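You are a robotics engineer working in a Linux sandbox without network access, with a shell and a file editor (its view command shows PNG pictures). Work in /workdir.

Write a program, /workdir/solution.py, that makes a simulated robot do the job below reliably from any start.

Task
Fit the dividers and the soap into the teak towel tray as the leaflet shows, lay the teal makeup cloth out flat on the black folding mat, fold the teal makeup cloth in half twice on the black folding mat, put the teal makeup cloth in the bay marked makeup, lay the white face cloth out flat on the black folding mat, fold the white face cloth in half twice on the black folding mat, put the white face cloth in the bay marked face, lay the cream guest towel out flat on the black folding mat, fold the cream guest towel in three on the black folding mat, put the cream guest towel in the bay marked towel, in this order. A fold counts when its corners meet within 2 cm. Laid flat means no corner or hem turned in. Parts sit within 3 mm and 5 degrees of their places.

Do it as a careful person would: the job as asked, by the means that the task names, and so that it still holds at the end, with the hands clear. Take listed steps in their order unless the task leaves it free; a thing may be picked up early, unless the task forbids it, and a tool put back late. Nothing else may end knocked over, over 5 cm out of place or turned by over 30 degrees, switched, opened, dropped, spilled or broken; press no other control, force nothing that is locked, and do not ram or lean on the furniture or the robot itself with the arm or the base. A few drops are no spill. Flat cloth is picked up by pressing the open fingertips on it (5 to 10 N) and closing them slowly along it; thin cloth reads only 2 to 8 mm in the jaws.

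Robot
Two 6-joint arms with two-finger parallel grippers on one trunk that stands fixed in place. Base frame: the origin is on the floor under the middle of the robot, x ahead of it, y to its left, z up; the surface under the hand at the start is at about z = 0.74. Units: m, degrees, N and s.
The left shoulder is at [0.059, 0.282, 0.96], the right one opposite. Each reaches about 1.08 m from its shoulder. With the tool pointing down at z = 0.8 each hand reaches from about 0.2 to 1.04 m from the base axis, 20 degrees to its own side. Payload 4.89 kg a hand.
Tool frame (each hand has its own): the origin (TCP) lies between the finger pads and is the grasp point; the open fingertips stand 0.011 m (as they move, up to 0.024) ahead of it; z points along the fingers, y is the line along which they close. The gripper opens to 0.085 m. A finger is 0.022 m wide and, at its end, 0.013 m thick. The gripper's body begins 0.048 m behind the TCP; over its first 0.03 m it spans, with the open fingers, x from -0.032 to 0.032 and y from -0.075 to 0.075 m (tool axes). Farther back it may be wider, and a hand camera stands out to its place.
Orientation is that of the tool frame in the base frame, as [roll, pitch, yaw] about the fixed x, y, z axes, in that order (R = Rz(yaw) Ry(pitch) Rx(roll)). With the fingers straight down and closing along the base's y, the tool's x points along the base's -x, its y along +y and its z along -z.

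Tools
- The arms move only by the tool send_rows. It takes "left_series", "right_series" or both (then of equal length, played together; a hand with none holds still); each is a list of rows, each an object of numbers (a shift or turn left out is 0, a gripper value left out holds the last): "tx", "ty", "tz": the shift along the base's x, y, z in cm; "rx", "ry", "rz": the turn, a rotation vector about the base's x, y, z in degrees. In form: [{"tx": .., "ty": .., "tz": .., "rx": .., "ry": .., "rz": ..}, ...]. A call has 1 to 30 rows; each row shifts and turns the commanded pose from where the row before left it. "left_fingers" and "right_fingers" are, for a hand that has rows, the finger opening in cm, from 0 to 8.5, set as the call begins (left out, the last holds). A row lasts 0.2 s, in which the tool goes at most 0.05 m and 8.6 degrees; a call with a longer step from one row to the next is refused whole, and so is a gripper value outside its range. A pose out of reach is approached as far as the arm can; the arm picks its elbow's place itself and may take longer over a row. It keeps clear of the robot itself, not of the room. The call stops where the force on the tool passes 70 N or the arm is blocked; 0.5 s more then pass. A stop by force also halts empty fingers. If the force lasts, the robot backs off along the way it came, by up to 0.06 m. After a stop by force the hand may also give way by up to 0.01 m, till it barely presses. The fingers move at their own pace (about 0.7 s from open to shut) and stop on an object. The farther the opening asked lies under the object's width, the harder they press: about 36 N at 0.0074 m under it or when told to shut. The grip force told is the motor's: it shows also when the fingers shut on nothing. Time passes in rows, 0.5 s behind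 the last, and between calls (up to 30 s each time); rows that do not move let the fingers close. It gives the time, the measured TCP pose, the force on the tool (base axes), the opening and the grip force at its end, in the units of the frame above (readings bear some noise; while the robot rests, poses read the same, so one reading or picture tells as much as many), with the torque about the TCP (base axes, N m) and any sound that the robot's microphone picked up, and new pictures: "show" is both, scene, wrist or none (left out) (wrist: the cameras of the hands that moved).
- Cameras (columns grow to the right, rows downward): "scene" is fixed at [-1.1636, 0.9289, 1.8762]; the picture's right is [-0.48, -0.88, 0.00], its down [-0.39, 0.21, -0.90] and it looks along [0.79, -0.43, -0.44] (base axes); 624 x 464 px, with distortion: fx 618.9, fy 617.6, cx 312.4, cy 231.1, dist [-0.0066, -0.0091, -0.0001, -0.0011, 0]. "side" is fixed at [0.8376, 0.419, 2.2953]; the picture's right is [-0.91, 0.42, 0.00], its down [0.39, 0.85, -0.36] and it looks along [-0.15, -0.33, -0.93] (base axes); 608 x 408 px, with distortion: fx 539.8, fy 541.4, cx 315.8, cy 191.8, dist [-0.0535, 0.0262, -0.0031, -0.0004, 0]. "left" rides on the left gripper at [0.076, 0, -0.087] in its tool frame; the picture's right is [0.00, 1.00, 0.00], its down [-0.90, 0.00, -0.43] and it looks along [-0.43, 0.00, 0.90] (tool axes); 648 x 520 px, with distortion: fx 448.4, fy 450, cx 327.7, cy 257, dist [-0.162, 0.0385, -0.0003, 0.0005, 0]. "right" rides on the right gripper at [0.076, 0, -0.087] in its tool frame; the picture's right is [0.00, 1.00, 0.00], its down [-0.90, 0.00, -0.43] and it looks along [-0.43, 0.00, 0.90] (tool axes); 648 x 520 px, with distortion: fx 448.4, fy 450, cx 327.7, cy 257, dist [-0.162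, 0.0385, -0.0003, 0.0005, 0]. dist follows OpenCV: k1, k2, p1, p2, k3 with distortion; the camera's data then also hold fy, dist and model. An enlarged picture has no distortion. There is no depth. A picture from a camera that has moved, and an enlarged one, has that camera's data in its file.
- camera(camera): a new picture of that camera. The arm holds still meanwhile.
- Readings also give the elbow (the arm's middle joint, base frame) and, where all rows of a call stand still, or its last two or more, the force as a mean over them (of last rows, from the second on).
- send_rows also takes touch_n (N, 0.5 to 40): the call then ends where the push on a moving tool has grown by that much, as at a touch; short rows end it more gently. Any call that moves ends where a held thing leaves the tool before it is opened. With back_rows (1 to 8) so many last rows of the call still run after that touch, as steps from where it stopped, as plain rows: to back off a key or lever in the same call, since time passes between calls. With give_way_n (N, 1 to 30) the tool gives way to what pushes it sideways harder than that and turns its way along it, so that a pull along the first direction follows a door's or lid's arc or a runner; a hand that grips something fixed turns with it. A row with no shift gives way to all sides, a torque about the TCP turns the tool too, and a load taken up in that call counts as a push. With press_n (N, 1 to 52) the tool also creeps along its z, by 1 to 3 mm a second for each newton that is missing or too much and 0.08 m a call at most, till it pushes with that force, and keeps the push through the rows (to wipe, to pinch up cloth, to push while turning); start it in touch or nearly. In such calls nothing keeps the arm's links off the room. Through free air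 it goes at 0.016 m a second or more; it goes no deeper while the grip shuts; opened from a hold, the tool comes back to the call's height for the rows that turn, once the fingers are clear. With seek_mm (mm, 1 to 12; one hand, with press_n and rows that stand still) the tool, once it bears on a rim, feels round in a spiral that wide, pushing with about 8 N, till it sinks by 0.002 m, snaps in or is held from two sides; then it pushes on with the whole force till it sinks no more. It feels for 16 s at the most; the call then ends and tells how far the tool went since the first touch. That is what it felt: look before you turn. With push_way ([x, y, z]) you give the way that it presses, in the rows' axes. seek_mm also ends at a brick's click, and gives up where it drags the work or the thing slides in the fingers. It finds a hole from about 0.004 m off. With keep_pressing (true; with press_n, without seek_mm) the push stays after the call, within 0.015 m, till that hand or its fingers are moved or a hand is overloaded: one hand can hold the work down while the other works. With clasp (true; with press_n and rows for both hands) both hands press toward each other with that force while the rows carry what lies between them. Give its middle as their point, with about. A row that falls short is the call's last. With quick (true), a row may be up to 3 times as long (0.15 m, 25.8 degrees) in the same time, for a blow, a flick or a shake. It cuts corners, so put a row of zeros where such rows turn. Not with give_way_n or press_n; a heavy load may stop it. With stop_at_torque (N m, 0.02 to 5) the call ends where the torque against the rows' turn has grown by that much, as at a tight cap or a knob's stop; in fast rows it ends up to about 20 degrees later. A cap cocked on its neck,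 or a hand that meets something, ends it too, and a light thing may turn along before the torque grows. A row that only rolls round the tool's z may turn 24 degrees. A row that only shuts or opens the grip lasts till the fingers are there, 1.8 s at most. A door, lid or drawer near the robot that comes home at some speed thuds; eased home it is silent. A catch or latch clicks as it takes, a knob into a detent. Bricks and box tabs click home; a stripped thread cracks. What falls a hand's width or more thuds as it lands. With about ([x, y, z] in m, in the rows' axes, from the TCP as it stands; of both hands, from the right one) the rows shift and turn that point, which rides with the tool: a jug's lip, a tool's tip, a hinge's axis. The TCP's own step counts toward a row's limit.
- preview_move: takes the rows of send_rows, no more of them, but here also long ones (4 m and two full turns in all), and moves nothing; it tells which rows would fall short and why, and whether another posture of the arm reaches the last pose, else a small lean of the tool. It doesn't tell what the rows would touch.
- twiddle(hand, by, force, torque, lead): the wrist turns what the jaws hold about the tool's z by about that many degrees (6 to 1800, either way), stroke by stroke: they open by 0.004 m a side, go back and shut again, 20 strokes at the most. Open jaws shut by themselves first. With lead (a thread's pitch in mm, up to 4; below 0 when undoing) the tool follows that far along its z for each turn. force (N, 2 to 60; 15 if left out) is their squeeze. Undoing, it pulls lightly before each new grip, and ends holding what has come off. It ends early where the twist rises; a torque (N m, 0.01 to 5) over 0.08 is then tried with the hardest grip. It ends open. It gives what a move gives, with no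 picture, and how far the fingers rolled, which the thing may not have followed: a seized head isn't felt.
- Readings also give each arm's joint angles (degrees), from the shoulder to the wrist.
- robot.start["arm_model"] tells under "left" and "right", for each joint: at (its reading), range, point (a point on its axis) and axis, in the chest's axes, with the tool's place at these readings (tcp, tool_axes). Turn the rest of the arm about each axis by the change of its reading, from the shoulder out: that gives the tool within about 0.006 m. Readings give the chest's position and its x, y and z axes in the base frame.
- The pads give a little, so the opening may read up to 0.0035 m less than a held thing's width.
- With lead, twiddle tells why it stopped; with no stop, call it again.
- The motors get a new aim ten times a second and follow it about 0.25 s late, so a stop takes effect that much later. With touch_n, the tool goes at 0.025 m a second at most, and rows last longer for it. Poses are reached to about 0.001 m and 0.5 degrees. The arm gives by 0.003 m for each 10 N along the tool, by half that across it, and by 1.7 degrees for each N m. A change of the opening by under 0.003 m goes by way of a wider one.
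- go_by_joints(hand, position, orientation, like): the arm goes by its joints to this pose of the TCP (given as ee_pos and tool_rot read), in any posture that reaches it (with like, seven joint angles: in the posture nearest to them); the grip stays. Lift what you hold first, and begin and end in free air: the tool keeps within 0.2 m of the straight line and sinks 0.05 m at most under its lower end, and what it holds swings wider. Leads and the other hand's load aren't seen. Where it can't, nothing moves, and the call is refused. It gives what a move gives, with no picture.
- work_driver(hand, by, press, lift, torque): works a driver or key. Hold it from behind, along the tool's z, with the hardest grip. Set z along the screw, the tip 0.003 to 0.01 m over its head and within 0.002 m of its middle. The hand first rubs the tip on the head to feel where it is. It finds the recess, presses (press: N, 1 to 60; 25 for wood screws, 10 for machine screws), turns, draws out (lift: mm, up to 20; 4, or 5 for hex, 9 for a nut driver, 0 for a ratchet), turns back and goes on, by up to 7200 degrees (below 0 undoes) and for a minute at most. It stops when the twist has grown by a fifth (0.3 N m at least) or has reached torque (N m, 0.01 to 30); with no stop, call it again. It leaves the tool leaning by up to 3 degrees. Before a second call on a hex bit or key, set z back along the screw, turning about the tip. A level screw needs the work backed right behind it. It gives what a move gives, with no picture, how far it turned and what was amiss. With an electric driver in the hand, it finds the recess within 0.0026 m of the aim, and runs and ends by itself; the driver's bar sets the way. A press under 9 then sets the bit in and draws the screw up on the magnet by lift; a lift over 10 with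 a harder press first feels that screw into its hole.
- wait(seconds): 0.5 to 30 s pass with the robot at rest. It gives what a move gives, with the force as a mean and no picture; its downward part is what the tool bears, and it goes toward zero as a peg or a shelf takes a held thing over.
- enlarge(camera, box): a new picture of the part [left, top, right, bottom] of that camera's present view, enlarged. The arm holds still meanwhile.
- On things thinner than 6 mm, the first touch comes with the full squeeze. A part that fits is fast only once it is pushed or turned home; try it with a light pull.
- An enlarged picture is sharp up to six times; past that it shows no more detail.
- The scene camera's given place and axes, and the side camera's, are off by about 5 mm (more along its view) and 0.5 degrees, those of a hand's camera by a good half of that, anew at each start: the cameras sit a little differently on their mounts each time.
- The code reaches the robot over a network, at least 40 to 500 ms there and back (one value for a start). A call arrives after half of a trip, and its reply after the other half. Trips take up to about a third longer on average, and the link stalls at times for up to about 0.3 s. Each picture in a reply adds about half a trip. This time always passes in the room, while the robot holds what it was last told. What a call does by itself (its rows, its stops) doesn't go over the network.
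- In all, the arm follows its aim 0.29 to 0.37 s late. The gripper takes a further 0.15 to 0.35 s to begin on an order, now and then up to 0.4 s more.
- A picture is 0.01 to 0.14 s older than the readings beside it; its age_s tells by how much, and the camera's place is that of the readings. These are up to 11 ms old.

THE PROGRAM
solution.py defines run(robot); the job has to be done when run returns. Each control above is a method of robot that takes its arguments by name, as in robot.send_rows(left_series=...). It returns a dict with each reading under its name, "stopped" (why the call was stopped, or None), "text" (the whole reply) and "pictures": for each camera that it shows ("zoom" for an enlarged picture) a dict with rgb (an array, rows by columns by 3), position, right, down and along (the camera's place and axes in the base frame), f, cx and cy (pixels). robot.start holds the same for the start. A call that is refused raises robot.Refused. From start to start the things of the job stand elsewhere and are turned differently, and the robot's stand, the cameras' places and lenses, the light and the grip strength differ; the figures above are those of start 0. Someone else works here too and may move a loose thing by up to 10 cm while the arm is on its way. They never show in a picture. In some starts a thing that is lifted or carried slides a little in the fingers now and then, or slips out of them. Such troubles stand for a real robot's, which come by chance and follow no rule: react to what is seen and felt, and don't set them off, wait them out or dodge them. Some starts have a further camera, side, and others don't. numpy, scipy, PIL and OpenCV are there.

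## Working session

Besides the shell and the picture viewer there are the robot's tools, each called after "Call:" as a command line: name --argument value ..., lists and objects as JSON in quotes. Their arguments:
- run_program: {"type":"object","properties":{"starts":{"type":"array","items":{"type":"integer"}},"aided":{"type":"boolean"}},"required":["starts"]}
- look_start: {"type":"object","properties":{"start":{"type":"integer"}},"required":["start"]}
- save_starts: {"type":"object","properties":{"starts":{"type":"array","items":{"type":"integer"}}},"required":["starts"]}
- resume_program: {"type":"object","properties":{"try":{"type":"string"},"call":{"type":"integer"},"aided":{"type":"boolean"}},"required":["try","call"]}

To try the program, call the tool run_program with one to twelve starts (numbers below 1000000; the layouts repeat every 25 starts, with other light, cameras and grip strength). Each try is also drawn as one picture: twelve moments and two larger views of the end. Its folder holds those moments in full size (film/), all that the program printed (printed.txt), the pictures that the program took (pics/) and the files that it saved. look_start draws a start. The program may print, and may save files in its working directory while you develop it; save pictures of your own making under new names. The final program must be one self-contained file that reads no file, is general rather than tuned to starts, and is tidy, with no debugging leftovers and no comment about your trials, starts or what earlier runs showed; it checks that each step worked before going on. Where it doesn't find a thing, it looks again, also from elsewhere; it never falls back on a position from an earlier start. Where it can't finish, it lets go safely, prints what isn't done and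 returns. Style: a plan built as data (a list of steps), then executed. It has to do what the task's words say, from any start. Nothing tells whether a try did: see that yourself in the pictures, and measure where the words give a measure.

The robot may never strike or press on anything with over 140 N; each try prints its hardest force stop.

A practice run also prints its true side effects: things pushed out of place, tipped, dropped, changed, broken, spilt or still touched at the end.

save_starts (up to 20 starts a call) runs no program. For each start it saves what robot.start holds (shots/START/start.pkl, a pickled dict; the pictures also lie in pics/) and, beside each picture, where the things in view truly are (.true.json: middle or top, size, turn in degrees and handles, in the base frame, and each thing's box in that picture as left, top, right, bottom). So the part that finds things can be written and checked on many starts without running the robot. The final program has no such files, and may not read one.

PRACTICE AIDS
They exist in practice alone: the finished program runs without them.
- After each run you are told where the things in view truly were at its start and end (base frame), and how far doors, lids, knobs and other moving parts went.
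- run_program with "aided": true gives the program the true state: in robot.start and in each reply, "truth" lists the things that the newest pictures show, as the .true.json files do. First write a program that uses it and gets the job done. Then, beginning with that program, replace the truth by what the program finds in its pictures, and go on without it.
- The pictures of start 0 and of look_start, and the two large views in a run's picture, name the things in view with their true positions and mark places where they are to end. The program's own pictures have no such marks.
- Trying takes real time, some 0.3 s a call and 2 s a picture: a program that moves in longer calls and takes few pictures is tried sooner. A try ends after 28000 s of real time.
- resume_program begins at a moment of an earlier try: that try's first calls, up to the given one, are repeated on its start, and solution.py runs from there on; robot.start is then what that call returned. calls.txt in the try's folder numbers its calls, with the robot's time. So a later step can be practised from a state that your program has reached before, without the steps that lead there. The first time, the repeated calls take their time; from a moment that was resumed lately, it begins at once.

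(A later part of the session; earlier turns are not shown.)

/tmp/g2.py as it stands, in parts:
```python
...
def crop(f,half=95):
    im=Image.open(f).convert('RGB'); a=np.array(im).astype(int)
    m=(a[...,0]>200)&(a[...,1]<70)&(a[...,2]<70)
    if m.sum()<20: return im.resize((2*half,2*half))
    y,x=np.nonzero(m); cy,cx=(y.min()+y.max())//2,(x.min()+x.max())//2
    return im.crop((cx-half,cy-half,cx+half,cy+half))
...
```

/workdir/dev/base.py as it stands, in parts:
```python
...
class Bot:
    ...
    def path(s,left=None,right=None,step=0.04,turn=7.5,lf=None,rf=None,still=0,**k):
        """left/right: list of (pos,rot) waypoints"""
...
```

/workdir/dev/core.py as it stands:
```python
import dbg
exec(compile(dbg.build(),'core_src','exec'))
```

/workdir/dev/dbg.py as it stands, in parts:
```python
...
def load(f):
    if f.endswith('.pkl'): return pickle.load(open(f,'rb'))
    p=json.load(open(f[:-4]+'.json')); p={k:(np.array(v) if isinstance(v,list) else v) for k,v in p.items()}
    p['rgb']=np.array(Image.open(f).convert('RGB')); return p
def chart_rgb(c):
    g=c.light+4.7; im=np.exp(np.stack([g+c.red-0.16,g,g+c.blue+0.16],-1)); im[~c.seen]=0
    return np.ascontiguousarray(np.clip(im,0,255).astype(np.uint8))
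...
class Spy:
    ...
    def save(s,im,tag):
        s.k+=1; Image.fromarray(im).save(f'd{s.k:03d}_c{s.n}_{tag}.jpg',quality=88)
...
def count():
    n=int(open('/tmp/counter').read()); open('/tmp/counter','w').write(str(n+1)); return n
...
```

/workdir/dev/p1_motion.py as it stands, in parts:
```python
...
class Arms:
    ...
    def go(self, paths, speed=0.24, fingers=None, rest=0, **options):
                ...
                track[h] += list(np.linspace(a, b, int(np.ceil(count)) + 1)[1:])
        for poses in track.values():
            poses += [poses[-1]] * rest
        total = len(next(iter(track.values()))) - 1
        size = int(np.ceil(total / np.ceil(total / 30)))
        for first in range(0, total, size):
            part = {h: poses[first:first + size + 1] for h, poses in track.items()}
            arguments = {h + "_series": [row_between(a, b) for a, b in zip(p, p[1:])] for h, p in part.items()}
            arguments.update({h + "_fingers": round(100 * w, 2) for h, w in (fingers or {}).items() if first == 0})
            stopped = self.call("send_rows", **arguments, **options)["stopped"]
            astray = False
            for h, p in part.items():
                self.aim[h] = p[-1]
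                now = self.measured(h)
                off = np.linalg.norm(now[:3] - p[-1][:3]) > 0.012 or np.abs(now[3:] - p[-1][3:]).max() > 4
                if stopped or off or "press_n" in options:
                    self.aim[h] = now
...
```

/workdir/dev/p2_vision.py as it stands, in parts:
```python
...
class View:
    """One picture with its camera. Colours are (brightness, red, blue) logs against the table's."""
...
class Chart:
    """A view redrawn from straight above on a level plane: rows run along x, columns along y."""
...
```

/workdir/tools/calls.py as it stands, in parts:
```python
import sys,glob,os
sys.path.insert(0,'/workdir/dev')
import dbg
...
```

View /workdir/v/a.png

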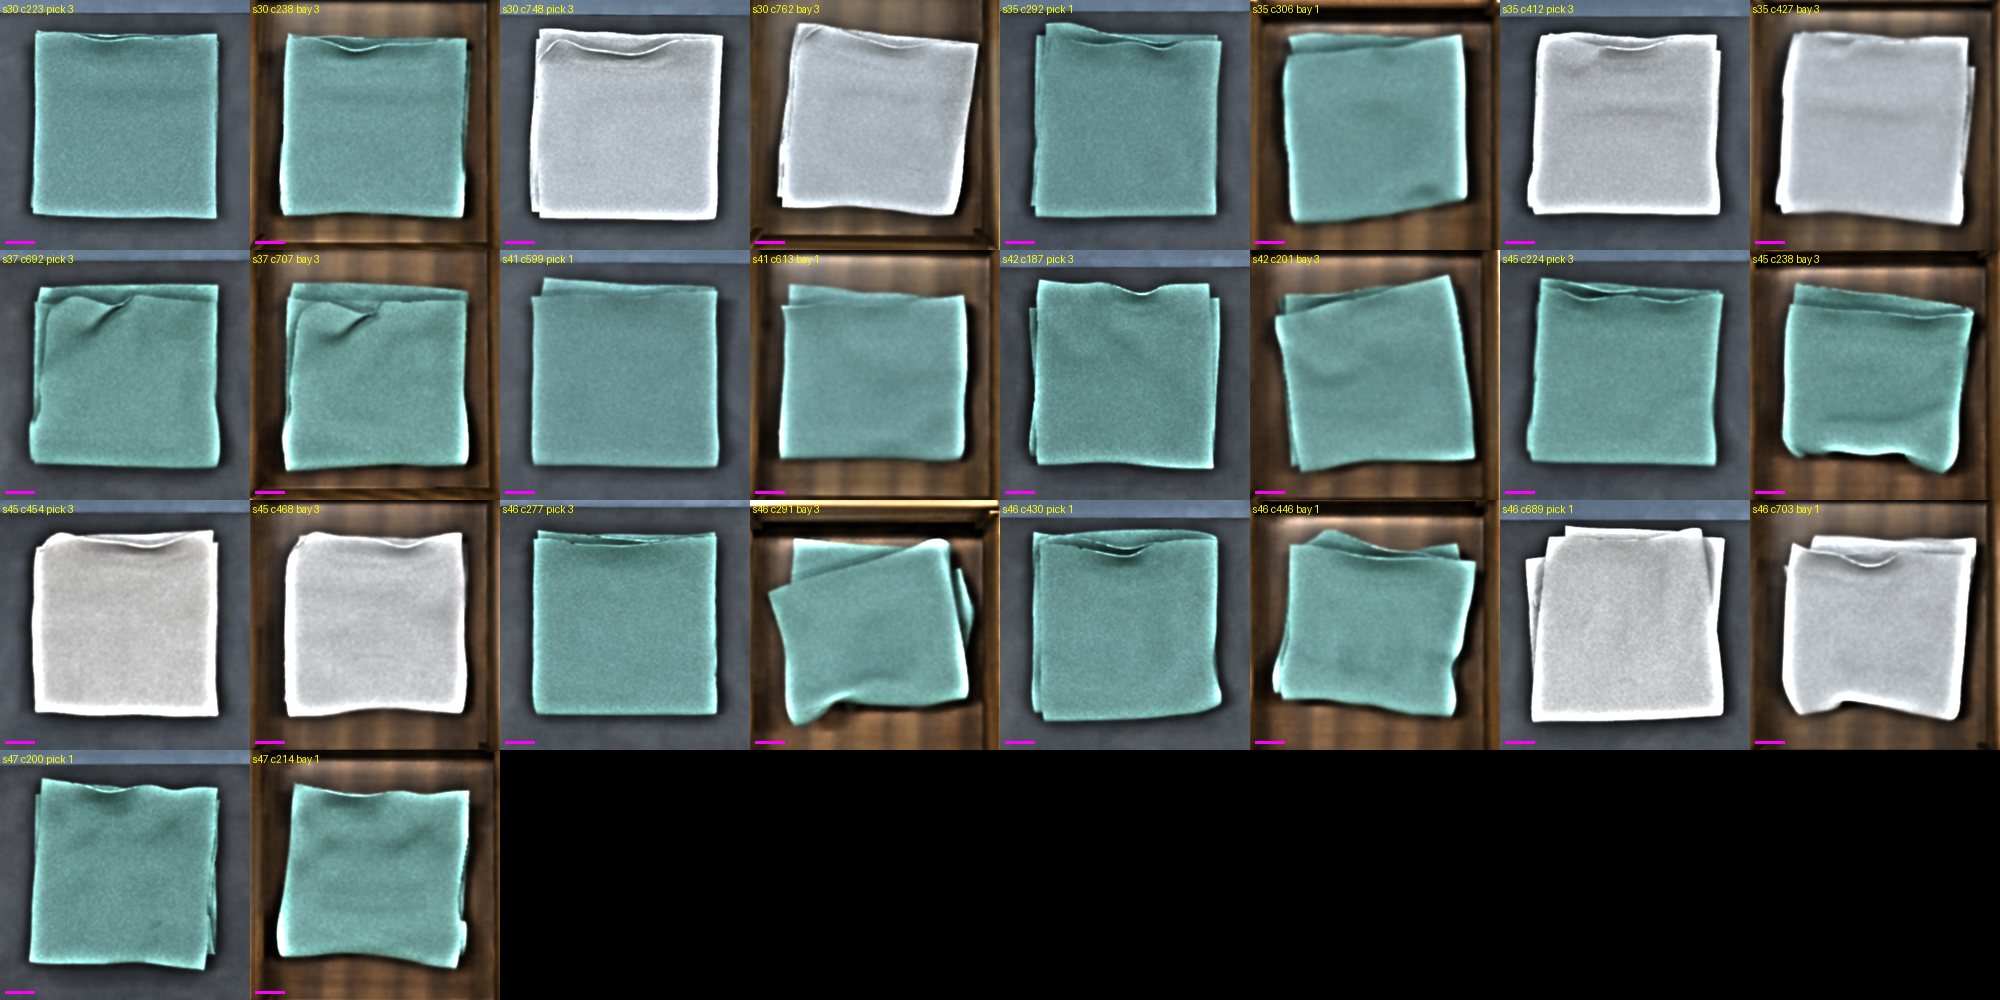

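```bash
cd /workdir; for s in 48 43; do n=$(grep -n -m1 -E "force on|force passed|the force" runs/024_start$s/log.txt | cut -d: -f1); echo "== $s line $n"; sed -n "$((n-26)),$((n+6))p" runs/024_start$s/log.txt | sed 's/np.float64//g; s/_fingers//g' | cut -c1-235; done
```

```text
== 48 line 229
136 t=301.9 (9) 4 {'left': 0, 'press_n': 7} L [0.5809,-0.0106,0.7722] [179,0,72] F[9.8,-3.7,7.4] w0.0091 g37.3 
# closed [('left', 0.0091, 37.3)]
# pinched 0.05 [('left', 0.0091, 37.3, 0)]
137 t=303.8 (7) 20  L [0.5513,-0.0102,0.9353] [180,0,72] F[-0.3,-0.3,0.7] w0.0 g0.2 stopped in row 6 (left hand): the held thing left the tool; the commanded pose is now the measured one
# P    stopped in row 6 (left hand): the held thing left the tool; the commanded pose is now the measured one
138 t=306.8 (3) 10  L [0.5958,-0.0694,0.8057] [180,0,72] F[0.5,0.4,-0.5] w0.0 g0.1 
139 t=308.6 (1) 1 {'left': 1.5, 'right': 2.99} L [0.5957,-0.0694,0.8057] [180,0,72] F[0.0,0.9,-0.9] w0.0149 g0.1 R [0.4013,-0.4878,1.0445] [180,0,-120] F[0.1,-0.9,0.0] w0.0299 g0.0 
140 t=310.3 (1) 3  L [0.5963,-0.0714,0.9218] [-180,0,72] F[-0.4,0.0,0.3] w0.0149 g0.1 
141 t=311.5 (1) 1  R [0.4013,-0.4879,1.0445] [180,0,-120] F[0.0,-0.9,0.0] w0.0299 g0.2 
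142 t=315.3 (3) 14 {'left': 8.5} L [0.5799,0.0413,1.1386] [-180,-14,-180] F[0.4,0.1,0.3] w0.0848 g0.0 R [0.4013,-0.4879,1.0445] [180,0,-120] F[0.7,-0.5,-0.8] w0.0299 g0.0 
143 camera {'camera': 'left'}
# STATE drag 0.363 [192.914 161.019 148.288 107.901] [209.192 219.802] [32.779  9.842 22.698  8.219] [ 6.599 28.298  1.353  2.507] [-43.027 111.211] [105.005 157.081 106.83  113.827]
# plan False True
# spread [0.659 0.069] [0.571 0.104] 0.094 None 157 {'right': 0, 'left': -180} [-0.992  0.128] [1, 1, 1, 1, 1, 1]
144 t=322.5 (5) 14 {'left': 3.4, 'right': 3.4} L [0.5754,0.0921,0.8299] [-179,16,157] F[0.0,-1.0,0.1] w0.0339 g0.1 R [0.6472,0.0641,0.8313] [178,16,-23] F[-0.7,0.0,0.5] w0.0342 g0.1 
145 t=325.0 (5) 3  L [0.5738,0.0942,0.7737] [-178,16,157] F[1.1,0.5,2.3] w0.0339 g0.0 R [0.6418,0.0615,0.7725] [179,16,-23] F[0.3,0.0,0.4] w0.0342 g0.1 
146 t=326.8 (5) 4 {'press_n': 7} L [0.5738,0.0933,0.7705] [-178,16,157] F[0.4,-0.1,1.6] w0.0339 g0.1 R [0.6412,0.0619,0.7689] [179,16,-23] F[1.7,-1.8,7.6] w0.0344 g1.3 
147 t=329.4 (9) 4 {'left': 0, 'right': 0, 'press_n': 7} L [0.5745,0.0922,0.7714] [-178,16,157] F[-1.4,-1.0,7.0] w0.0019 g39.2 R [0.6408,0.0604,0.7703] [178,16,-23] F[-1.4,-3.1,6.0] w0.0026 g38.8 
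# closed [('left', 0.0019, 39.2), ('right', 0.0026, 38.8)]
# pinched 0.034 [('left', 0.0019, 39.2, 16), ('right', 0.0026, 38.8, 16)]
148 t=331.7 (11) 19  L [0.5644,0.0065,0.989] [-178,13,151] F[7.0,-7.7,-44.6] w0.0009 g38.4 R [0.6178,-0.0242,0.9966] [-179,19,-26] F[-0.8,0.6,1.2] w0.0 g28.9 stopped in row 8 (right hand): the held thing left the tool; the commanded po
# P    stopped in row 8 (right hand): the held thing left the tool; the commanded pose is now the measured one
149 t=335.5 (13) 11  L [0.5782,-0.0536,0.8168] [-180,12,149] F[0.5,0.1,0.6] w0.0009 g39.1 R [0.6242,-0.0875,0.8018] [-179,28,-26] F[-0.1,0.2,0.2] w0.0 g29.1 
150 t=337.1 (6) 1 {'left': 1.59, 'right': 1.5} L [0.5781,-0.0539,0.8162] [-180,12,149] F[0.0,0.4,0.6] w0.0152 g0.0 R [0.6242,-0.0874,0.8016] [-179,28,-26] F[0.5,0.4,-0.5] w0.0147 g0.0 
151 t=338.7 (5) 3  L [0.5758,-0.0528,0.9242] [-180,12,149] F[-0.7,-0.8,-0.7] w0.0152 g0.1 
152 t=340.4 (4) 3  R [0.625,-0.0882,0.9218] [-179,28,-26] F[-0.1,0.9,0.0] w0.0147 g0.0 
153 t=343.7 (8) 13 {'left': 8.5} L [0.5827,-0.0173,0.9733] [-171,0,162] F[0.0,-4.2,-20.1] w0.076 g0.0 R [0.5265,-0.2668,0.9773] [170,12,-69] F[-0.6,0.1,0.0] w0.0147 g0.0 stops so far: 1, the hardest at 101 N stopped in row 8 (left hand
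# P 344 s, failed: lay the teal makeup cloth out flat: stopped in row 8 (left hand): the force on the tool passed its limit at 101 N (the readings are from after the stop); the commanded pose is now the measured one
154 t=346.3 (6) 1 {'left': 8.5, 'right': 2.97} L [0.5823,-0.0186,0.965] [-169,0,163] F[-0.4,-2.8,-11.2] w0.0842 g0.0 R [0.5265,-0.2667,0.9773] [170,13,-69] F[-0.9,-0.3,0.4] w0.0301 g0.0 stops so far: 1, the hardest at 101 N
155 t=347.5 (3) 1  L [0.5823,-0.0186,0.965] [-169,0,163] F[0.9,-2.3,-10.6] w0.0842 g0.1 stops so far: 1, the hardest at 101 N
156 t=348.7 (3) 1  R [0.5265,-0.2667,0.9773] [170,13,-69] F[-0.3,-1.2,0.1] w0.0301 g0.1 stops so far: 1, the hardest at 101 N
# CLOTH teal makeup cloth
157 t=351.2 (7) 7 {'left': 8.5} L [0.5818,-0.0117,0.9732] [-169,-4,166] F[0.9,-5.5,-21.9] w0.0757 g0.0 R [0.501,-0.3128,0.99] [171,9,-80] F[-0.7,-0.1,1.0] w0.0301 g0.1 stops so far: 2, the hardest at 120 N stopped in row 4 (left hand):
== 43 line 870
# drag_out [ 0.64  -0.089]
598 t=1356.4 (2) 13 {'left': 5.0} L [0.6469,-0.054,0.8275] [180,0,77] F[0.4,-1.2,-0.6] w0.0503 g0.1 R [0.4012,-0.4752,1.0444] [-180,0,-120] F[-0.3,-0.2,-0.2] w0.0146 g0.1 
599 t=1357.9 (2) 3  L [0.6484,-0.0531,0.7718] [180,0,77] F[1.0,-0.5,0.2] w0.0503 g0.0 
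600 t=1359.6 (3) 4 {'press_n': 7} L [0.6486,-0.0533,0.7668] [180,0,77] F[-1.0,-0.6,4.8] w0.0503 g0.5 
601 t=1366.2 (17) 4 {'left': 0, 'press_n': 7} L [0.6498,-0.0537,0.7717] [180,0,77] F[1.0,-0.9,8.0] w0.0036 g13.5 
# closed [('left', 0.0036, 13.5)]
602 t=1368.0 (5) 1 {'left': 0.41} L [0.649,-0.0532,0.773] [-180,0,77] F[0.0,0.0,1.2] w0.004 g3.2 
603 t=1369.5 (3) 1 {'left': 0} L [0.649,-0.0533,0.7733] [-180,0,77] F[0.9,0.1,1.5] w0.0029 g41.7 
# pinched 0.05 [('left', 0.0029, 41.7, 0)]
604 t=1372.1 (9) 20  L [0.6041,-0.0606,1.0552] [179,0,90] F[0.1,-0.3,-1.3] w0.0 g33.7 stopped in row 10 (left hand): the held thing left the tool; the commanded pose is now the measured one
# P    stopped in row 10 (left hand): the held thing left the tool; the commanded pose is now the measured one
605 t=1376.0 (2) 15  L [0.5934,0.0313,0.807] [180,0,89] F[0.0,0.4,0.7] w0.0 g33.4 
606 t=1377.5 (1) 1 {'left': 1.5, 'right': 2.96} L [0.5932,0.0315,0.8062] [180,0,89] F[-0.6,-0.3,-0.8] w0.0149 g0.2 R [0.4012,-0.4751,1.0444] [-180,0,-120] F[-0.4,0.2,0.8] w0.0299 g0.0 
607 t=1379.1 (1) 3  L [0.5949,0.0305,0.9241] [-180,0,90] F[0.5,-0.7,-1.0] w0.0149 g0.1 
608 t=1380.2 (1) 1  R [0.4012,-0.4751,1.0444] [-180,0,-120] F[-0.5,0.2,-1.1] w0.0299 g0.0 
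609 t=1383.5 (2) 12 {'left': 8.5} L [0.6978,0.0256,1.1402] [-177,-9,180] F[-0.4,0.3,-0.2] w0.0847 g0.1 R [0.3997,-0.4184,1.0445] [180,0,-120] F[0.7,-0.4,0.0] w0.0299 g0.0 
610 camera {'camera': 'left'}
# STATE part 0.355 [ 70.298 135.989 200.326 241.643] [174.659 264.275] [ 3.96   5.403 32.639 11.202] [ 5.797  0.299  0.432 39.689] [113.101 -92.854] [115.646 137.374 170.532 111.013]
# plan False True
# spread [ 0.645 -0.033] [ 0.644 -0.144] 0.111 None 91 {'right': 0, 'left': -180} [0.998 0.057] [1, 1, 1, 1, 1, 1]
611 t=1388.5 (3) 12 {'left': 3.4, 'right': 3.4} L [0.6549,-0.0421,0.8276] [179,10,91] F[0.3,-0.1,0.2] w0.0343 g0.1 R [0.6548,-0.1342,0.8285] [-178,10,-89] F[0.7,-0.4,-0.6] w0.0342 g0.1 
612 t=1390.1 (2) 3  L [0.6539,-0.0423,0.7741] [179,10,91] F[1.1,-0.6,0.3] w0.0343 g0.1 R [0.6552,-0.1336,0.7743] [-178,10,-89] F[0.1,0.1,0.6] w0.0342 g0.1 
613 t=1391.8 (3) 4 {'press_n': 7} L [0.6543,-0.0422,0.7705] [178,10,91] F[-1.0,1.2,5.7] w0.0352 g1.0 R [0.6561,-0.132,0.7684] [-178,10,-89] F[-2.7,-2.2,8.7] w0.0342 g0.9 
614 t=1394.3 (7) 4 {'left': 0, 'right': 0, 'press_n': 7} L [0.6556,-0.0428,0.7716] [178,10,91] F[3.2,-1.0,7.2] w0.0027 g42.2 R [0.6561,-0.1313,0.7705] [-178,10,-89] F[1.6,-0.3,7.0] w0.002 g41.8 
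# closed [('left', 0.0027, 42.2), ('right', 0.002, 41.8)]
# pinched 0.034 [('left', 0.0027, 42.2, 10), ('right', 0.002, 41.8, 10)]
615 t=1396.8 (7) 18  L [0.6943,-0.0307,0.9878] [-179,6,91] F[-0.6,-0.2,-0.5] w0.0 g34.2 R [0.6942,-0.1189,1.0158] [180,16,-89] F[1.5,1.9,-5.0] w0.0017 g42.1 stops so far: 1, the hardest at 70 N stopped in row 9 (left hand): the force o
# P    stopped in row 9 (left hand): the force on the tool passed its limit at 70 N (the readings are from after the stop); the commanded pose is now the measured one
616 t=1401.0 (8) 15  L [0.5939,0.0757,0.8067] [-180,10,91] F[0.1,-0.1,-0.5] w0.0 g34.9 R [0.596,-0.0134,0.8078] [-179,13,-89] F[0.1,0.3,-0.7] w0.0017 g41.4 stops so far: 1, the hardest at 70 N
617 t=1402.6 (3) 1 {'left': 1.5, 'right': 1.67} L [0.5939,0.0758,0.8066] [-180,10,91] F[0.4,0.0,-0.1] w0.0149 g0.0 R [0.5959,-0.0134,0.8077] [-179,13,-89] F[0.2,-0.3,0.3] w0.0168 g0.0 stops so far: 1, the hardest at 70 N
618 t=1404.2 (2) 3  L [0.5944,0.0743,0.9249] [-180,10,91] F[-0.2,-0.1,0.3] w0.0149 g0.1 stops so far: 1, the hardest at 70 N
619 t=1405.7 (2) 3  R [0.5955,-0.0151,0.9234] [-180,13,-90] F[0.2,-0.1,0.3] w0.0168 g0.0 stops so far: 1, the hardest at 70 N
620 t=1409.0 (2) 12 {'right': 8.5} L [0.4006,0.4507,1.0424] [180,0,120] F[-0.7,0.3,0.8] w0.0149 g0.0 R [0.7233,-0.092,1.1389] [177,-9,-180] F[-0.5,0.2,0.1] w0.0851 g0.0 stops so far: 1, the hardest at 70 N
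```

```bash
cd /workdir; cat tools/grid.py | head -20; ls runs/024_start48/*.jpg | sed 's/.*\///' | paste -sd' '; ls runs/024_start43/*.jpg | sed 's/.*\///' | tail -22 | paste -sd' '; grep -E "^# (P|drag_out|spread|mend|pinched)" runs/024_start43/log.txt | tail -48 | head -24 | cut -c1-140; echo; grep -E "^# (P|drag_out|spread|mend|pinched)" runs/024_start48/log.txt | sed -n 5,24p | cut -c1-140
python - <<'EOF'
from PIL import Image,ImageDraw
import glob
fs=sorted(glob.glob('/workdir/runs/024_start48/d*.jpg'))[-6:]+sorted(glob.glob('/workdir/runs/024_start43/d*.jpg'))[-18:-6]
W=Image.new('RGB',(330*6,280*3))
for i,f in enumerate(fs):
    im=Image.open(f).crop((110,20,610,460)).resize((330,280)); ImageDraw.Draw(im).text((3,3),f.split('start')[1],fill=(255,255,0)); W.paste(im,(i%6*330,i//6*280))
W.save('/workdir/v/a.png')
EOF
```

```text
import sys,glob,os
from PIL import Image, ImageDraw
# grid.py RUNPREFIX [scale] [pattern] [maxcols] [starts...]: one row per start
pre=sys.argv[1]; sc=float(sys.argv[2]) if len(sys.argv)>2 else 0.4; pat=sys.argv[3] if len(sys.argv)>3 else 'd*.jpg'
mc=int(sys.argv[4]) if len(sys.argv)>4 else 7
ds=sorted(glob.glob(f'/workdir/runs/{pre}_*'),key=lambda d:int(d.split('start')[-1].split('_')[0]))
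if len(sys.argv)>5: ds=[d for d in ds if d.split('start')[-1].split('_')[0] in sys.argv[5:]]
rows=[]
for d in ds:
    fs=sorted(glob.glob(d+'/'+pat))
    for i in range(0,len(fs),mc): rows.append((d,fs[i:i+mc]))
if os.environ.get('FLAT'):
    al=[(d,f) for d,fs in rows for f in fs]; rows=[(None,al[i:i+mc]) for i in range(0,len(al),mc)]
else: rows=[(d,[(d,f) for f in fs]) for d,fs in rows]
ims={f:Image.open(f).convert('RGB') for d,fs in rows for _,f in fs}
w=int(max(m.width for m in ims.values())*sc); h=int(max(m.height for m in ims.values())*sc)
W=Image.new('RGB',(w*max(len(fs) for d,fs in rows),h*len(rows)))
for r,(_,fs) in enumerate(rows):
    for i,(d,f) in enumerate(fs):
        m=ims[f]; m=m.resize((int(m.width*sc),int(m.height*sc)),Image.LANCZOS)
d001_c95_heap.jpg d002_c97_heap.jpg d003_c106_drag.jpg d004_c119_fail.jpg d005_c132_fail.jpg d006_c143_fail.jpg
d050_c484_whole.jpg d051_c491_mend.jpg d052_c498_mend.jpg d053_c500_flat.jpg d054_c513_fold1.jpg d055_c515_fold1.jpg d056_c517_fold1.jpg d057_c532_fold2.jpg d058_c539_slid.jpg d059_c541_slid.jpg d060_c545_pick.jpg d061_c550_heap.jpg d062_c560_part.jpg d063_c571_fail.jpg d064_c584_fail.jpg d065_c597_fail.jpg d066_c610_fail.jpg d067_c621_fail.jpg d068_c632_fail.jpg d069_c642_fail.jpg d070_c653_fail.jpg d071_c664_fail.jpg
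# spread [0.67  0.078] [0.458 0.087] 0.213 0.25 177 {'right': 0, 'left': -180} [-1. -0.] [1, 1, 1, 1, 1, 1]
# pinched 0.034 [('left', 0.0018, 41.8, 6), ('right', 0.0015, 41.8, 2)]
# spread [ 0.583 -0.119] [0.708 0.046] 0.207 None 55 {'right': 0, 'left': -180} [-0.998 -0.057] [1, 1, 1, 1, 1, 1]
# pinched 0.034 [('left', 0.0029, 41.4, 2), ('right', 0.0028, 41.3, 1)]
# spread [ 0.692 -0.085] [0.662 0.159] 0.246 0.25 97 {'right': 0, 'left': -180} [-1. -0.] [1, 1, 1, 1, 1, 1]
# pinched 0.034 [('left', 0.0016, 42.5, 2), ('right', 0.0023, 42.1, 2)]
# mend True 3 [ 0.721 -0.102] [0. 0.]
# mend False 3 [ 0.719 -0.103] [0. 0.]
# P 1123 s, done: lay the teal makeup cloth out flat (7 moves, sides 246, 244, 241, 245 mm, corners rounded by 5, 4, 1, 7 mm, 96 % of its ar
# pinched 0.042 [('left', 0.0027, 41.9, 0), ('right', 0.0023, 41.7, 2)]
# P 1167 s, done: fold the teal makeup cloth in half (sides 248, 118, 245, 125 mm)
# pinched 0.052 [('left', 0.0034, 41.9, 2)]
# P 1217 s, done: fold the teal makeup cloth in half again (ends -2, -8 mm apart, sides 124, 124, 127, 125 mm)
# P 1227 s, failed: put the teal makeup cloth in its bay: folded, its sides are 124, 124, 128, 125 mm and its layers 24 mm apart
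# spread [0.459 0.089] [ 0.467 -0.031] 0.121 None 93 {'right': 0, 'left': -180} [0.998 0.057] [1, 1, 1, 1, 1, 1]
# pinched 0.034 [('left', 0.0032, 42.0, 8), ('right', 0.0025, 41.6, 8)]
# spread [ 0.627 -0.02 ] [ 0.746 -0.022] 0.119 None 180 {'right': 0, 'left': -180} [0.998 0.057] [1, 1, 1, 1, 1, 1]
# pinched 0.034 [('left', 0.002, 41.9, 10), ('right', 0.0044, 41.4, 16)]
# P    stopped in row 5 (right hand): the held thing left the tool; the commanded pose is now the measured one
# drag_out [0.562 0.018]
# pinched 0.05 [('left', 0.0027, 41.5, 0)]
# P    stopped in row 8 (left hand): the held thing left the tool; the commanded pose is now the measured one
# spread [0.704 0.12 ] [0.563 0.03 ] 0.167 None 30 {'right': 0, 'left': -180} [0.998 0.057] [1, 1, 1, 1, 1, 1]
# pinched 0.034 [('left', 0.0017, 42.2, 6), ('right', 0.0024, 41.6, 6)]

# drag_out [0.506 0.342]
# pinched 0.05 [('left', 0.0062, 29.6, 0)]
# drag_out [ 0.556 -0.057]
# pinched 0.05 [('left', 0.0024, 38.6, 0)]
# P    stopped in row 6 (left hand): the held thing left the tool; the commanded pose is now the measured one
# spread [ 0.582 -0.094] [0.629 0.004] 0.108 None 68 {'right': 0, 'left': -180} [-0.992  0.128] [1, 1, 1, 1, 1, 1]
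# pinched 0.034 [('left', 0.0025, 38.8, 10), ('right', 0.0027, 38.5, 13)]
# P    stopped in row 7 (right hand): the held thing left the tool; the commanded pose is now the measured one
# drag_out [ 0.566 -0.044]
# pinched 0.05 [('left', 0.0091, 37.3, 0)]
# P    stopped in row 6 (left hand): the held thing left the tool; the commanded pose is now the measured one
# spread [0.659 0.069] [0.571 0.104] 0.094 None 157 {'right': 0, 'left': -180} [-0.992  0.128] [1, 1, 1, 1, 1, 1]
# pinched 0.034 [('left', 0.0019, 39.2, 16), ('right', 0.0026, 38.8, 16)]
# P    stopped in row 8 (right hand): the held thing left the tool; the commanded pose is now the measured one
# P 344 s, failed: lay the teal makeup cloth out flat: stopped in row 8 (left hand): the force on the tool passed its limit at 101 N (the re
# P 351 s, failed: lay the teal makeup cloth out flat: stopped in row 4 (left hand): the force on the tool passed its limit at 120 N (the re
# P 359 s, failed: lay the teal makeup cloth out flat: stopped in row 3 (left hand): the force on the tool passed its limit at 80 N (the rea
# P 366 s, failed: lay the teal makeup cloth out flat: stopped in row 3 (left hand): the force on the tool passed its limit at 102 N (the re
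# P 373 s, failed: lay the teal makeup cloth out flat: stopped in row 3 (left hand): the force on the tool passed its limit at 79 N (the rea
# P 381 s, failed: lay the teal makeup cloth out flat: stopped in row 3 (left hand): the force on the tool passed its limit at 93 N (the rea
```

View /workdir/v/a.png

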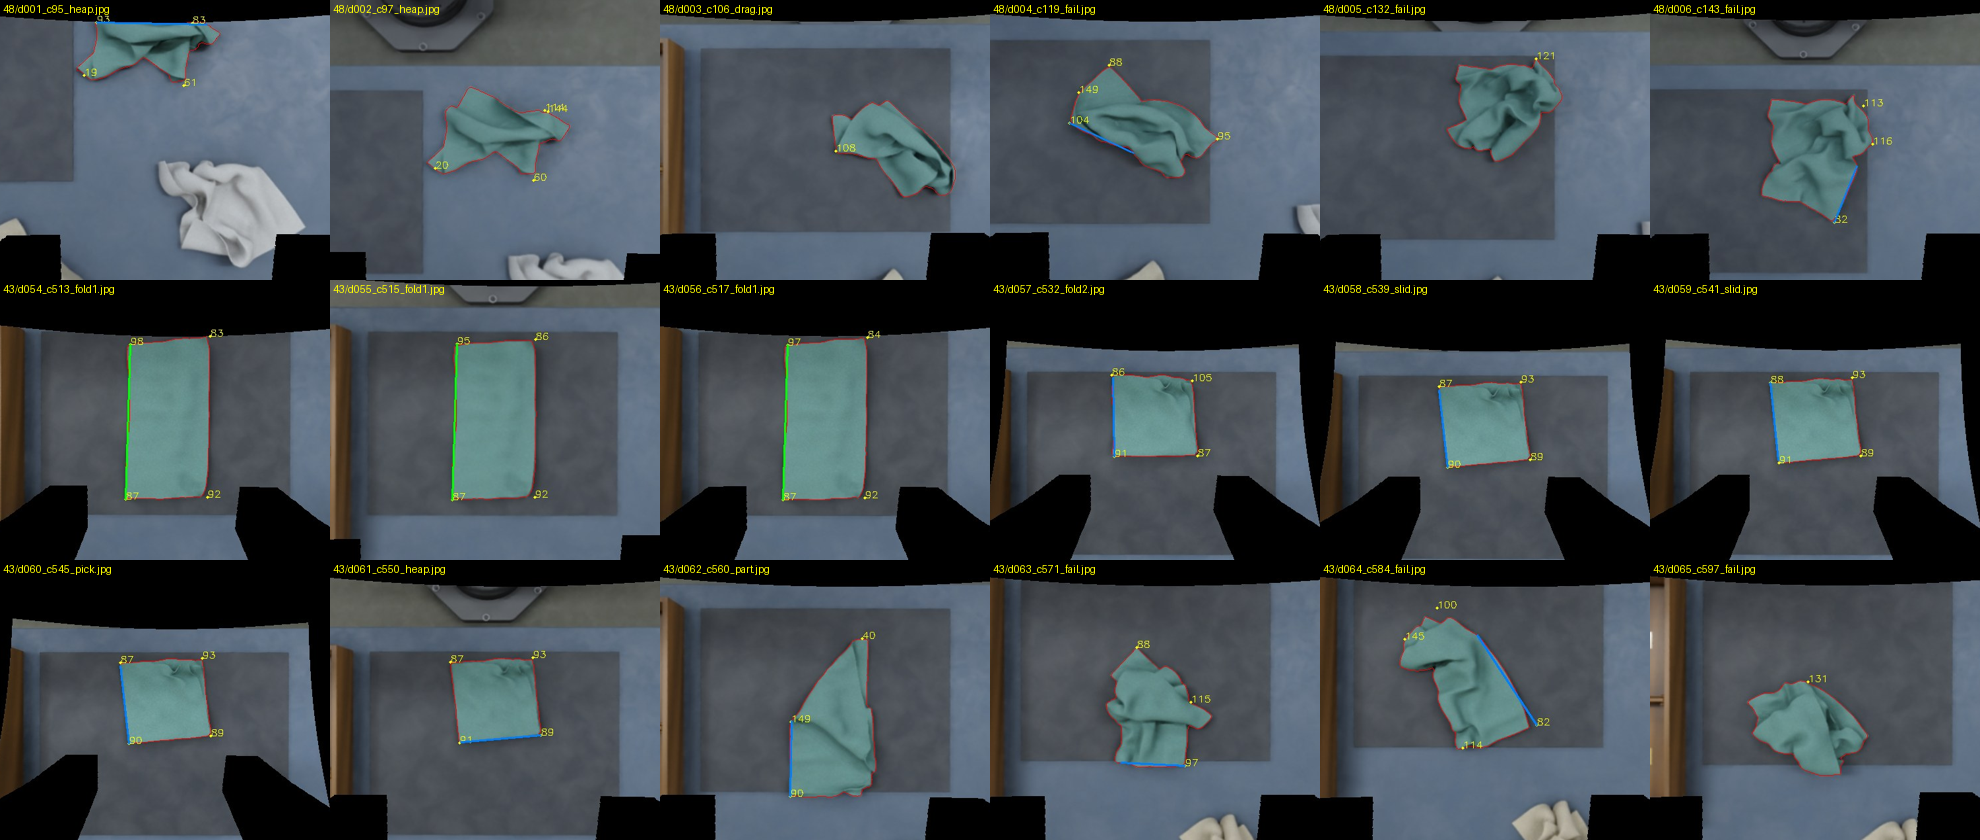

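```bash
cd /workdir; cat > /tmp/h5.py <<'EOF'
import re
for d in ['022_start0','023_start15','024_start43','024_start48']:
    L=open(f'/workdir/runs/{d}/log.txt').read().split('\n')
    P=[i for i,l in enumerate(L) if l.startswith('# pinched')]
    bad=[any(('left the tool' in x or 'passed its limit' in x) for x in L[i:i+4]) for i in P]
    k=len(P)-1
    while k>1 and (bad[k-1] or (bad[k-2] and bad[k-3])): k-=1
    cl=[l for l in L[:P[k]] if l.startswith('# CLOTH')][-1]
    print('==',d,cl,k,len(P),''.join('x' if b else '.' for b in bad[-24:]))
    for l in L[P[k]-6:P[k]+2]:
        if not l.startswith('# closed'): print(re.sub(r'np.float64|_fingers|stops so far.*? N','',l)[:205])
EOF
python /tmp/h5.py; python - <<'EOF'
import glob,re,collections,numpy as np
C=collections.Counter(); Z=[]
for f in glob.glob('/workdir/runs/02[234]_*/log.txt'):
    cur='?'
    for l in open(f):
        if l.startswith('# CLOTH'): cur=l.split()[2]
        if l.startswith('# pinched'): C[cur,l.split()[2][:5]]+=l.count("('")
print(sorted(C.items()))
EOF
```

```text
== 022_start0 # CLOTH teal makeup cloth 27 55 xxxxxxxxx.xxxxxx.xxxxxxx
# spread [ 0.729 -0.152] [0.729 0.093] 0.246 0.25 90 {'right': 0, 'left': -180} [-1. -0.] [1, 1, 1, 1, 1, 1]
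447 t=957.5 (2) 12 {'left': 3.4, 'right': 3.4} L [0.7183,0.0678,0.8265] [-178,0,90] F[0.2,-1.0,-0.1] w0.0342 g0.2 R [0.7154,-0.1257,0.8281] [179,0,-90] F[0.5,-0.6,-0.3] w0.034 g0.1 
448 t=958.8 (2) 3  L [0.7186,0.0688,0.7727] [-178,0,90] F[0.1,0.7,-0.6] w0.0342 g0.1 R [0.7155,-0.1244,0.7714] [178,0,-90] F[0.6,0.3,0.0] w0.034 g0.2 
449 t=960.3 (3) 4 {'press_n': 7} L [0.7181,0.0682,0.7667] [-178,0,90] F[-0.3,-0.2,9.1] w0.0349 g1.5 R [0.7161,-0.1245,0.7666] [178,0,-90] F[3.4,1.4,9.8] w0.0349 g2.7 
450 t=962.7 (6) 4 {'left': 0, 'right': 0, 'press_n': 7} L [0.7171,0.0676,0.772] [-178,0,90] F[-3.9,-1.8,8.1] w0.0022 g35.1 R [0.7139,-0.1238,0.7684] [178,0,-90] F[-4.7,1.5,6.1] w0.0025 g35.8 
# pinched 0.034 [('left', 0.0022, 35.1, 2), ('right', 0.0025, 35.8, 2)]
451 t=964.1 (3) 12  L [0.6736,0.0666,0.8657] [-180,0,90] F[0.5,-0.1,-1.6] w0.0 g29.3 R [0.6714,-0.115,0.863] [179,2,-90] F[0.7,0.3,-1.5] w0.0011 g35.9 stopped in row 5 (left hand): the held thing left the 
== 023_start15 # CLOTH teal makeup cloth 12 24 ............xxx.xx.xx.xx
# spread [ 0.727 -0.213] [0.748 0.033] 0.247 0.25 85 {'right': 0, 'left': -180} [-1. -0.] [1, 1, 1, 1, 1, 1]
217 t=455.0 (2) 11 {'left': 3.4, 'right': 3.4} L [0.731,0.0106,0.828] [-178,0,86] F[0.8,0.0,0.8] w0.0339 g0.2 R [0.7158,-0.187,0.8275] [178,0,-94] F[-0.3,0.3,-1.0] w0.0336 g0.1 
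218 t=456.4 (1) 3  L [0.7341,0.0108,0.7712] [-178,0,85] F[0.7,1.4,0.2] w0.0339 g0.0 R [0.7169,-0.1893,0.7712] [178,0,-94] F[-0.6,-1.0,-0.4] w0.0336 g0.2 
219 t=458.0 (3) 4 {'press_n': 7} L [0.7344,0.0107,0.7666] [-178,0,85] F[-0.4,0.6,8.7] w0.0344 g2.4 R [0.7173,-0.1892,0.7668] [178,0,-94] F[-3.2,-0.3,8.5] w0.034 g1.7 
220 t=460.2 (6) 4 {'left': 0, 'right': 0, 'press_n': 7} L [0.7332,0.0101,0.7684] [-178,0,85] F[-4.4,-0.4,6.7] w0.002 g44.2 R [0.7172,-0.1892,0.7684] [178,0,-94] F[-0.3,2.6,8.3] w0.0018 g43.6 
# pinched 0.034 [('left', 0.002, 44.2, 1), ('right', 0.0018, 43.6, 2)]
221 t=461.6 (4) 13  L [0.691,0.0077,0.8592] [-179,1,86] F[4.1,-0.4,-5.5] w0.0021 g43.7 R [0.6747,-0.1843,0.8631] [180,0,-95] F[4.7,-2.2,-5.7] w0.0 g34.5 stopped in row 5 (right hand): the held thing left t
== 024_start43 # CLOTH teal makeup cloth 28 38 ..............xxxxxxxxxx
# spread [ 0.627 -0.02 ] [ 0.746 -0.022] 0.119 None 180 {'right': 0, 'left': -180} [0.998 0.057] [1, 1, 1, 1, 1, 1]
561 t=1268.1 (5) 19 {'left': 3.4, 'right': 3.4} L [0.6363,-0.0104,0.8286] [178,10,180] F[0.4,0.2,0.0] w0.034 g0.1 R [0.7368,-0.0108,0.8292] [-179,16,0] F[0.1,0.1,-0.4] w0.0347 g0.0 
562 t=1269.7 (2) 3  L [0.6366,-0.0103,0.7733] [179,10,180] F[-0.7,0.9,-0.3] w0.034 g0.1 R [0.7382,-0.0107,0.775] [-178,16,0] F[0.1,-1.4,-0.4] w0.0347 g0.1 
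563 t=1271.4 (4) 4 {'press_n': 7} L [0.6378,-0.0107,0.7687] [178,10,180] F[-3.1,-0.3,8.8] w0.0343 g0.6 R [0.7366,-0.0107,0.7687] [-178,16,0] F[-0.1,-0.7,8.1] w0.0348 g0.7 
564 t=1273.9 (8) 4 {'left': 0, 'right': 0, 'press_n': 7} L [0.6382,-0.0105,0.77] [179,10,-180] F[0.9,0.1,7.4] w0.002 g41.9 R [0.7367,-0.0102,0.7703] [-178,16,0] F[0.6,1.2,8.1] w0.0044 g41.4 
# pinched 0.034 [('left', 0.002, 41.9, 10), ('right', 0.0044, 41.4, 16)]
565 t=1275.6 (6) 20  L [0.6473,0.0407,0.8613] [-175,15,-179] F[1.5,0.1,-1.6] w0.0 g30.7 R [0.7353,0.0384,0.8777] [-180,10,0] F[1.1,0.3,-3.3] w0.0 g33.7 stopped in row 5 (right hand): the held thing left th
== 024_start48 # CLOTH teal makeup cloth 1 5 .xxxx
108 t=230.2 (2) 3  L [0.5824,-0.034,0.7724] [-180,0,-137] F[0.5,1.0,-0.2] w0.0505 g0.1 
109 t=232.0 (4) 4 {'press_n': 7} L [0.5829,-0.0342,0.7663] [180,0,-137] F[-1.3,1.2,8.6] w0.0512 g1.5 
110 t=238.6 (15) 4 {'left': 0, 'press_n': 7} L [0.5819,-0.0333,0.7699] [180,0,-137] F[-3.2,2.7,7.7] w0.0028 g9.6 
111 t=240.7 (4) 1 {'left': 0.33} L [0.5816,-0.0333,0.7726] [-180,0,-137] F[0.8,0.2,-1.0] w0.0037 g1.4 
112 t=242.3 (3) 1 {'left': 0} L [0.5817,-0.0333,0.7727] [-180,0,-137] F[-0.2,-0.1,0.7] w0.0024 g38.6 
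# pinched 0.05 [('left', 0.0024, 38.6, 0)]
113 t=244.2 (5) 19  L [0.5583,-0.0362,0.9425] [-179,0,-137] F[0.3,0.1,0.6] w0.0003 g31.6 stopped in row 6 (left hand): the held thing left the tool; the commanded pose is now the measured one
[(('cream', '0.034'), 254), (('cream', '0.042'), 26), (('cream', '0.044'), 42), (('cream', '0.05'), 33), (('cream', '0.054'), 1), (('cream', '0.058'), 12), (('teal', '0.034'), 1008), (('teal', '0.042'), 162), (('teal', '0.044'), 102), (('teal', '0.045'), 4), (('teal', '0.046'), 7), (('teal', '0.05'), 75), (('teal', '0.052'), 48), (('teal', '0.054'), 12), (('teal', '0.058'), 32), (('teal', '0.060'), 1), (('teal', '0.068'), 6), (('white', '0.034'), 514), (('white', '0.042'), 76), (('white', '0.044'), 43), (('white', '0.046'), 5), (('white', '0.05'), 36), (('white', '0.052'), 19), (('white', '0.054'), 9), (('white', '0.058'), 17), (('white', '0.060'), 1), (('white', '0.068'), 1)]
```

```bash
cd /workdir; for d in runs/024_*; do echo -n "${d##*start}: "; grep -E '^# (STATE|CLOTH|P .*lay the)' $d/log.txt | awk '{ if ($2=="STATE") printf "%s%d ", substr($3,1,1),$4*10; else if ($2=="CLOTH") printf "| %s ", substr($3,1,1); else printf "(%s) ", $3}'; echo; done | sed 's/N[0-9]* //g' | cut -c1-520; grep -hE "^# P .*(in half:|in three)" runs/024_*/log.txt | cut -c1-150; grep -hE "^# P .*done: fit the soap" runs/024_*/log.txt | awk '{printf "%s ",$3}'
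```

```text
30: | t d3 s2 p5 p6 w8 w9 w9 (358) | w d4 p4 w8 w9 m9 w9 m9 (642) | w p2 p1 d2 p2 p3 s3 p5 w7 w9 w9 (1005) | w p3 p5 w9 w9 w9 (1256) | w p2 p6 p7 w7 w9 w9 m9 (1532) | c d3 s3 p3 s3 d3 p4 p5 (Not) 
33: | t d2 d3 s4 w9 w9 (298) | t p2 p3 p5 p7 w9 (524) | t p3 w7 w9 w9 w9 (721) | t p3 d2 d2 d4 w4 p6 p7 p9 w9 m9 m9 (1072) | t p2 p3 p6 w9 w9 m9 w9 (1346) | t p2 p6 w9 (1521) | t p3 p7 w7 w9 m9 m9 (1731) (Not) 
35: | t d4 p5 w9 (273) | t p3 p4 w5 p4 p5 w9 w9 (581) | w d4 p5 p5 p5 w9 w9 (886) | c d3 s3 p4 p5 w8 w9 m9 m9 w9 (1269) 
37: | t d3 w8 w9 m9 m9 m9 w9 m9 (351) | t p3 p3 p4 w5 w9 m9 m9 m9 w9 m9 m9 (752) | t p3 p6 w9 m9 w9 (991) | t p2 d3 p3 p5 p7 p8 w9 m9 m9 m9 w9 m9 (1423) | w d4 w6 p7 w9 w9 w9 w9 m9 w9 w9 w9 w9 (Not) 
38: | t d2 s4 p5 w9 (282) | t p4 w9 w9 w9 (475) | t p3 d4 p7 w9 m9 m9 m9 w9 m9 m9 w9 w9 w9 m9 m9 m9 w8 w9 (939) | t p4 p9 m8 m9 m9 w9 m9 m9 (1191) | t w4 w5 w5 w9 m9 m9 (1380) | t p2 p2 p6 w9 w9 m9 m9 m9 w8 w9 m9 m9 m9 w9 (1764) (Not) 
41: | t d3 s4 w9 w8 w9 w8 w9 m9 (418) | t p2 p3 p5 w5 w9 w9 w9 w9 w9 m9 (777) | t p4 w9 m9 m9 m9 (967) | t p2 p2 p5 p5 w5 p5 w9 (1276) | w d4 d4 s4 p5 p9 w9 (1583) | w p2 p4 w5 p3 p7 (Not) 
42: | t d4 p5 w9 w9 (285) | w d3 p3 p8 w9 m9 m9 (559) | w p2 p5 w9 (722) | w p2 p2 d3 p4 w7 w8 w9 m9 w9 m9 (1075) | w p2 p3 s2 d3 p4 p6 p8 w9 w9 m9 (1474) | w w4 w8 w8 w9 m9 m9 m9 (1660) | w w4 w5 p5 p8 w9 (Not) 
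43: | t d2 p5 s6 w9 w9 m9 m9 (366) | t p5 w8 w9 (580) | t p3 p5 w9 m9 w9 m9 w9 m9 (858) | t p5 p5 w6 p8 w9 m9 m9 (1123) | t p3 p2 p3 p2 p3 p2 p3 p3 p3 p3 (Not) 
45: | t d3 p5 p4 p5 p6 p7 w9 m9 (397) | w d4 p7 w8 w9 m9 (660) | w p2 p2 p5 p6 w9 m9 (936) | c d2 s3 d2 s4 p8 w9 w9 w9 w9 m9 m9 m9 (1427) 
46: | t d3 s4 p8 w9 m9 (293) | t p4 w4 w9 (474) | t f2 d2 s3 p4 w5 p9 w9 m9 (835) | w d3 p5 w9 (1080) | w p2 p3 p4 p7 w9 m9 m9 m9 (1406) | c d3 p5 p4 s5 w8 w9 m9 m9 (1746) | c w6 (Not) 
47: | t d2 p3 s4 p7 w9 (307) | w d2 s3 p3 p5 w7 w7 w9 w9 m9 m9 w9 m9 m9 m9 w9 m9 (818) | w p3 p3 s4 d4 p7 p6 p7 p9 w9 m9 m9 m9 p8 p9 w8 m9 w9 w9 m9 m9 m9 (1373) | w p2 p3 d2 d3 p4 w4 p4 s6 d3 p4 w6 p8 w9 w9 m9 (1852) (Not) 
48: | t d2 d3 d2 d3 (344) | t (351) | t (359) | t (366) | t (373) | t (381) (Not) 
# P Not done: lay the cream guest towel out flat; fold the cream guest towel in three; put the cream guest towel in its bay; take the hands clear
# P Not done: lay the teal makeup cloth out flat; fold the teal makeup cloth in half; fold the teal makeup cloth in half again; put the teal makeup cl
# P 1303 s, done: fold the cream guest towel in three (sides 251, 109, 247, 106 mm)
# P Not done: lay the white face cloth out flat; fold the white face cloth in half; fold the white face cloth in half again; put the white face cloth 
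# P 1229 s, failed: fold the teal makeup cloth in half: folded once, its sides are 247, 113, 249, 123 mm
# P Not done: lay the teal makeup cloth out flat; fold the teal makeup cloth in half; fold the teal makeup cloth in half again; put the teal makeup cl
# P Not done: lay the white face cloth out flat; fold the white face cloth in half; fold the white face cloth in half again; put the white face cloth 
# P 1512 s, failed: fold the white face cloth in half: folded once, its sides are 242, 113, 244, 124 mm
# P 1702 s, failed: fold the white face cloth in half: folded once, its sides are 250, 112, 240, 124 mm
# P Not done: lay the white face cloth out flat; fold the white face cloth in half; fold the white face cloth in half again; put the white face cloth 
# P Not done: lay the teal makeup cloth out flat; fold the teal makeup cloth in half; fold the teal makeup cloth in half again; put the teal makeup cl
# P 1469 s, done: fold the cream guest towel in three (sides 252, 120, 248, 119 mm)
# P 1789 s, failed: fold the cream guest towel in three: folded, its sides are 248, 129, 251, 118 mm and its layers 21 mm apart
# P Not done: lay the cream guest towel out flat; fold the cream guest towel in three; put the cream guest towel in its bay; take the hands clear
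# P Not done: fold the white face cloth in half; fold the white face cloth in half again; put the white face cloth in its bay; lay the cream guest tow
# P Not done: lay the teal makeup cloth out flat; fold the teal makeup cloth in half; fold the teal makeup cloth in half again; put the teal makeup cl
169 167 175 177 162 196 158 182 170 167 165 190 
```

```bash
cd /workdir; cat > /tmp/h6.py <<'EOF'
import sys,pickle,re,numpy as np
sys.path[:0]=['/workdir/dev','/tmp']
import core,dbg
from core import *
from PIL import Image,ImageDraw
A=pickle.load(open(f'/tmp/folds{sys.argv[1]}.pkl','rb'))
rows=[(it,next(x for x in A[i::-1] if x['kind']=='OVER')) for i,it in enumerate(A) if it['kind']=='FOLDED' and it['tag'] in('fold2','slid')]
print(len(rows)); rows=rows[int(sys.argv[2]):int(sys.argv[3])]
w,h=330,220; W=Image.new('RGB',(w*6,h*((len(rows)+5)//6)))
for i,(it,ov) in enumerate(rows):
    v=View(dbg.load(it['pic']),it['mount']); c=Chart(v,it['mat']+it['off']-(0.025,0),(0.0535,0.08),0.748,0.0004)
    g=c.light-ndimage.gaussian_filter(c.light,10); c.light=c.light+2*g+(0.15 if it['cloth']=='teal' else -0.1)
    off=float(it['line'].split(']')[-2].split('[')[0])
    im=Image.fromarray(dbg.chart_rgb(c)).resize((w,h),Image.LANCZOS); D=ImageDraw.Draw(im); D.text((3,3),f"s{it['s']} c{it['n']} off{1000*off:.0f} "+re.sub(r'\.\d*','',ov['line'].split(']')[0][7:]),fill=(255,0,0) if off>0.02 else (0,0,255)); D.line((5,h-8,5+w*20/160,h-8),fill=(255,0,255),width=3); W.paste(im,(i%6*w,i//6*h))
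W.save('/workdir/v/a.png'); print(W.size)
EOF
python /tmp/h6.py 024 0 36
```

```text
35
(1980, 1320)
```

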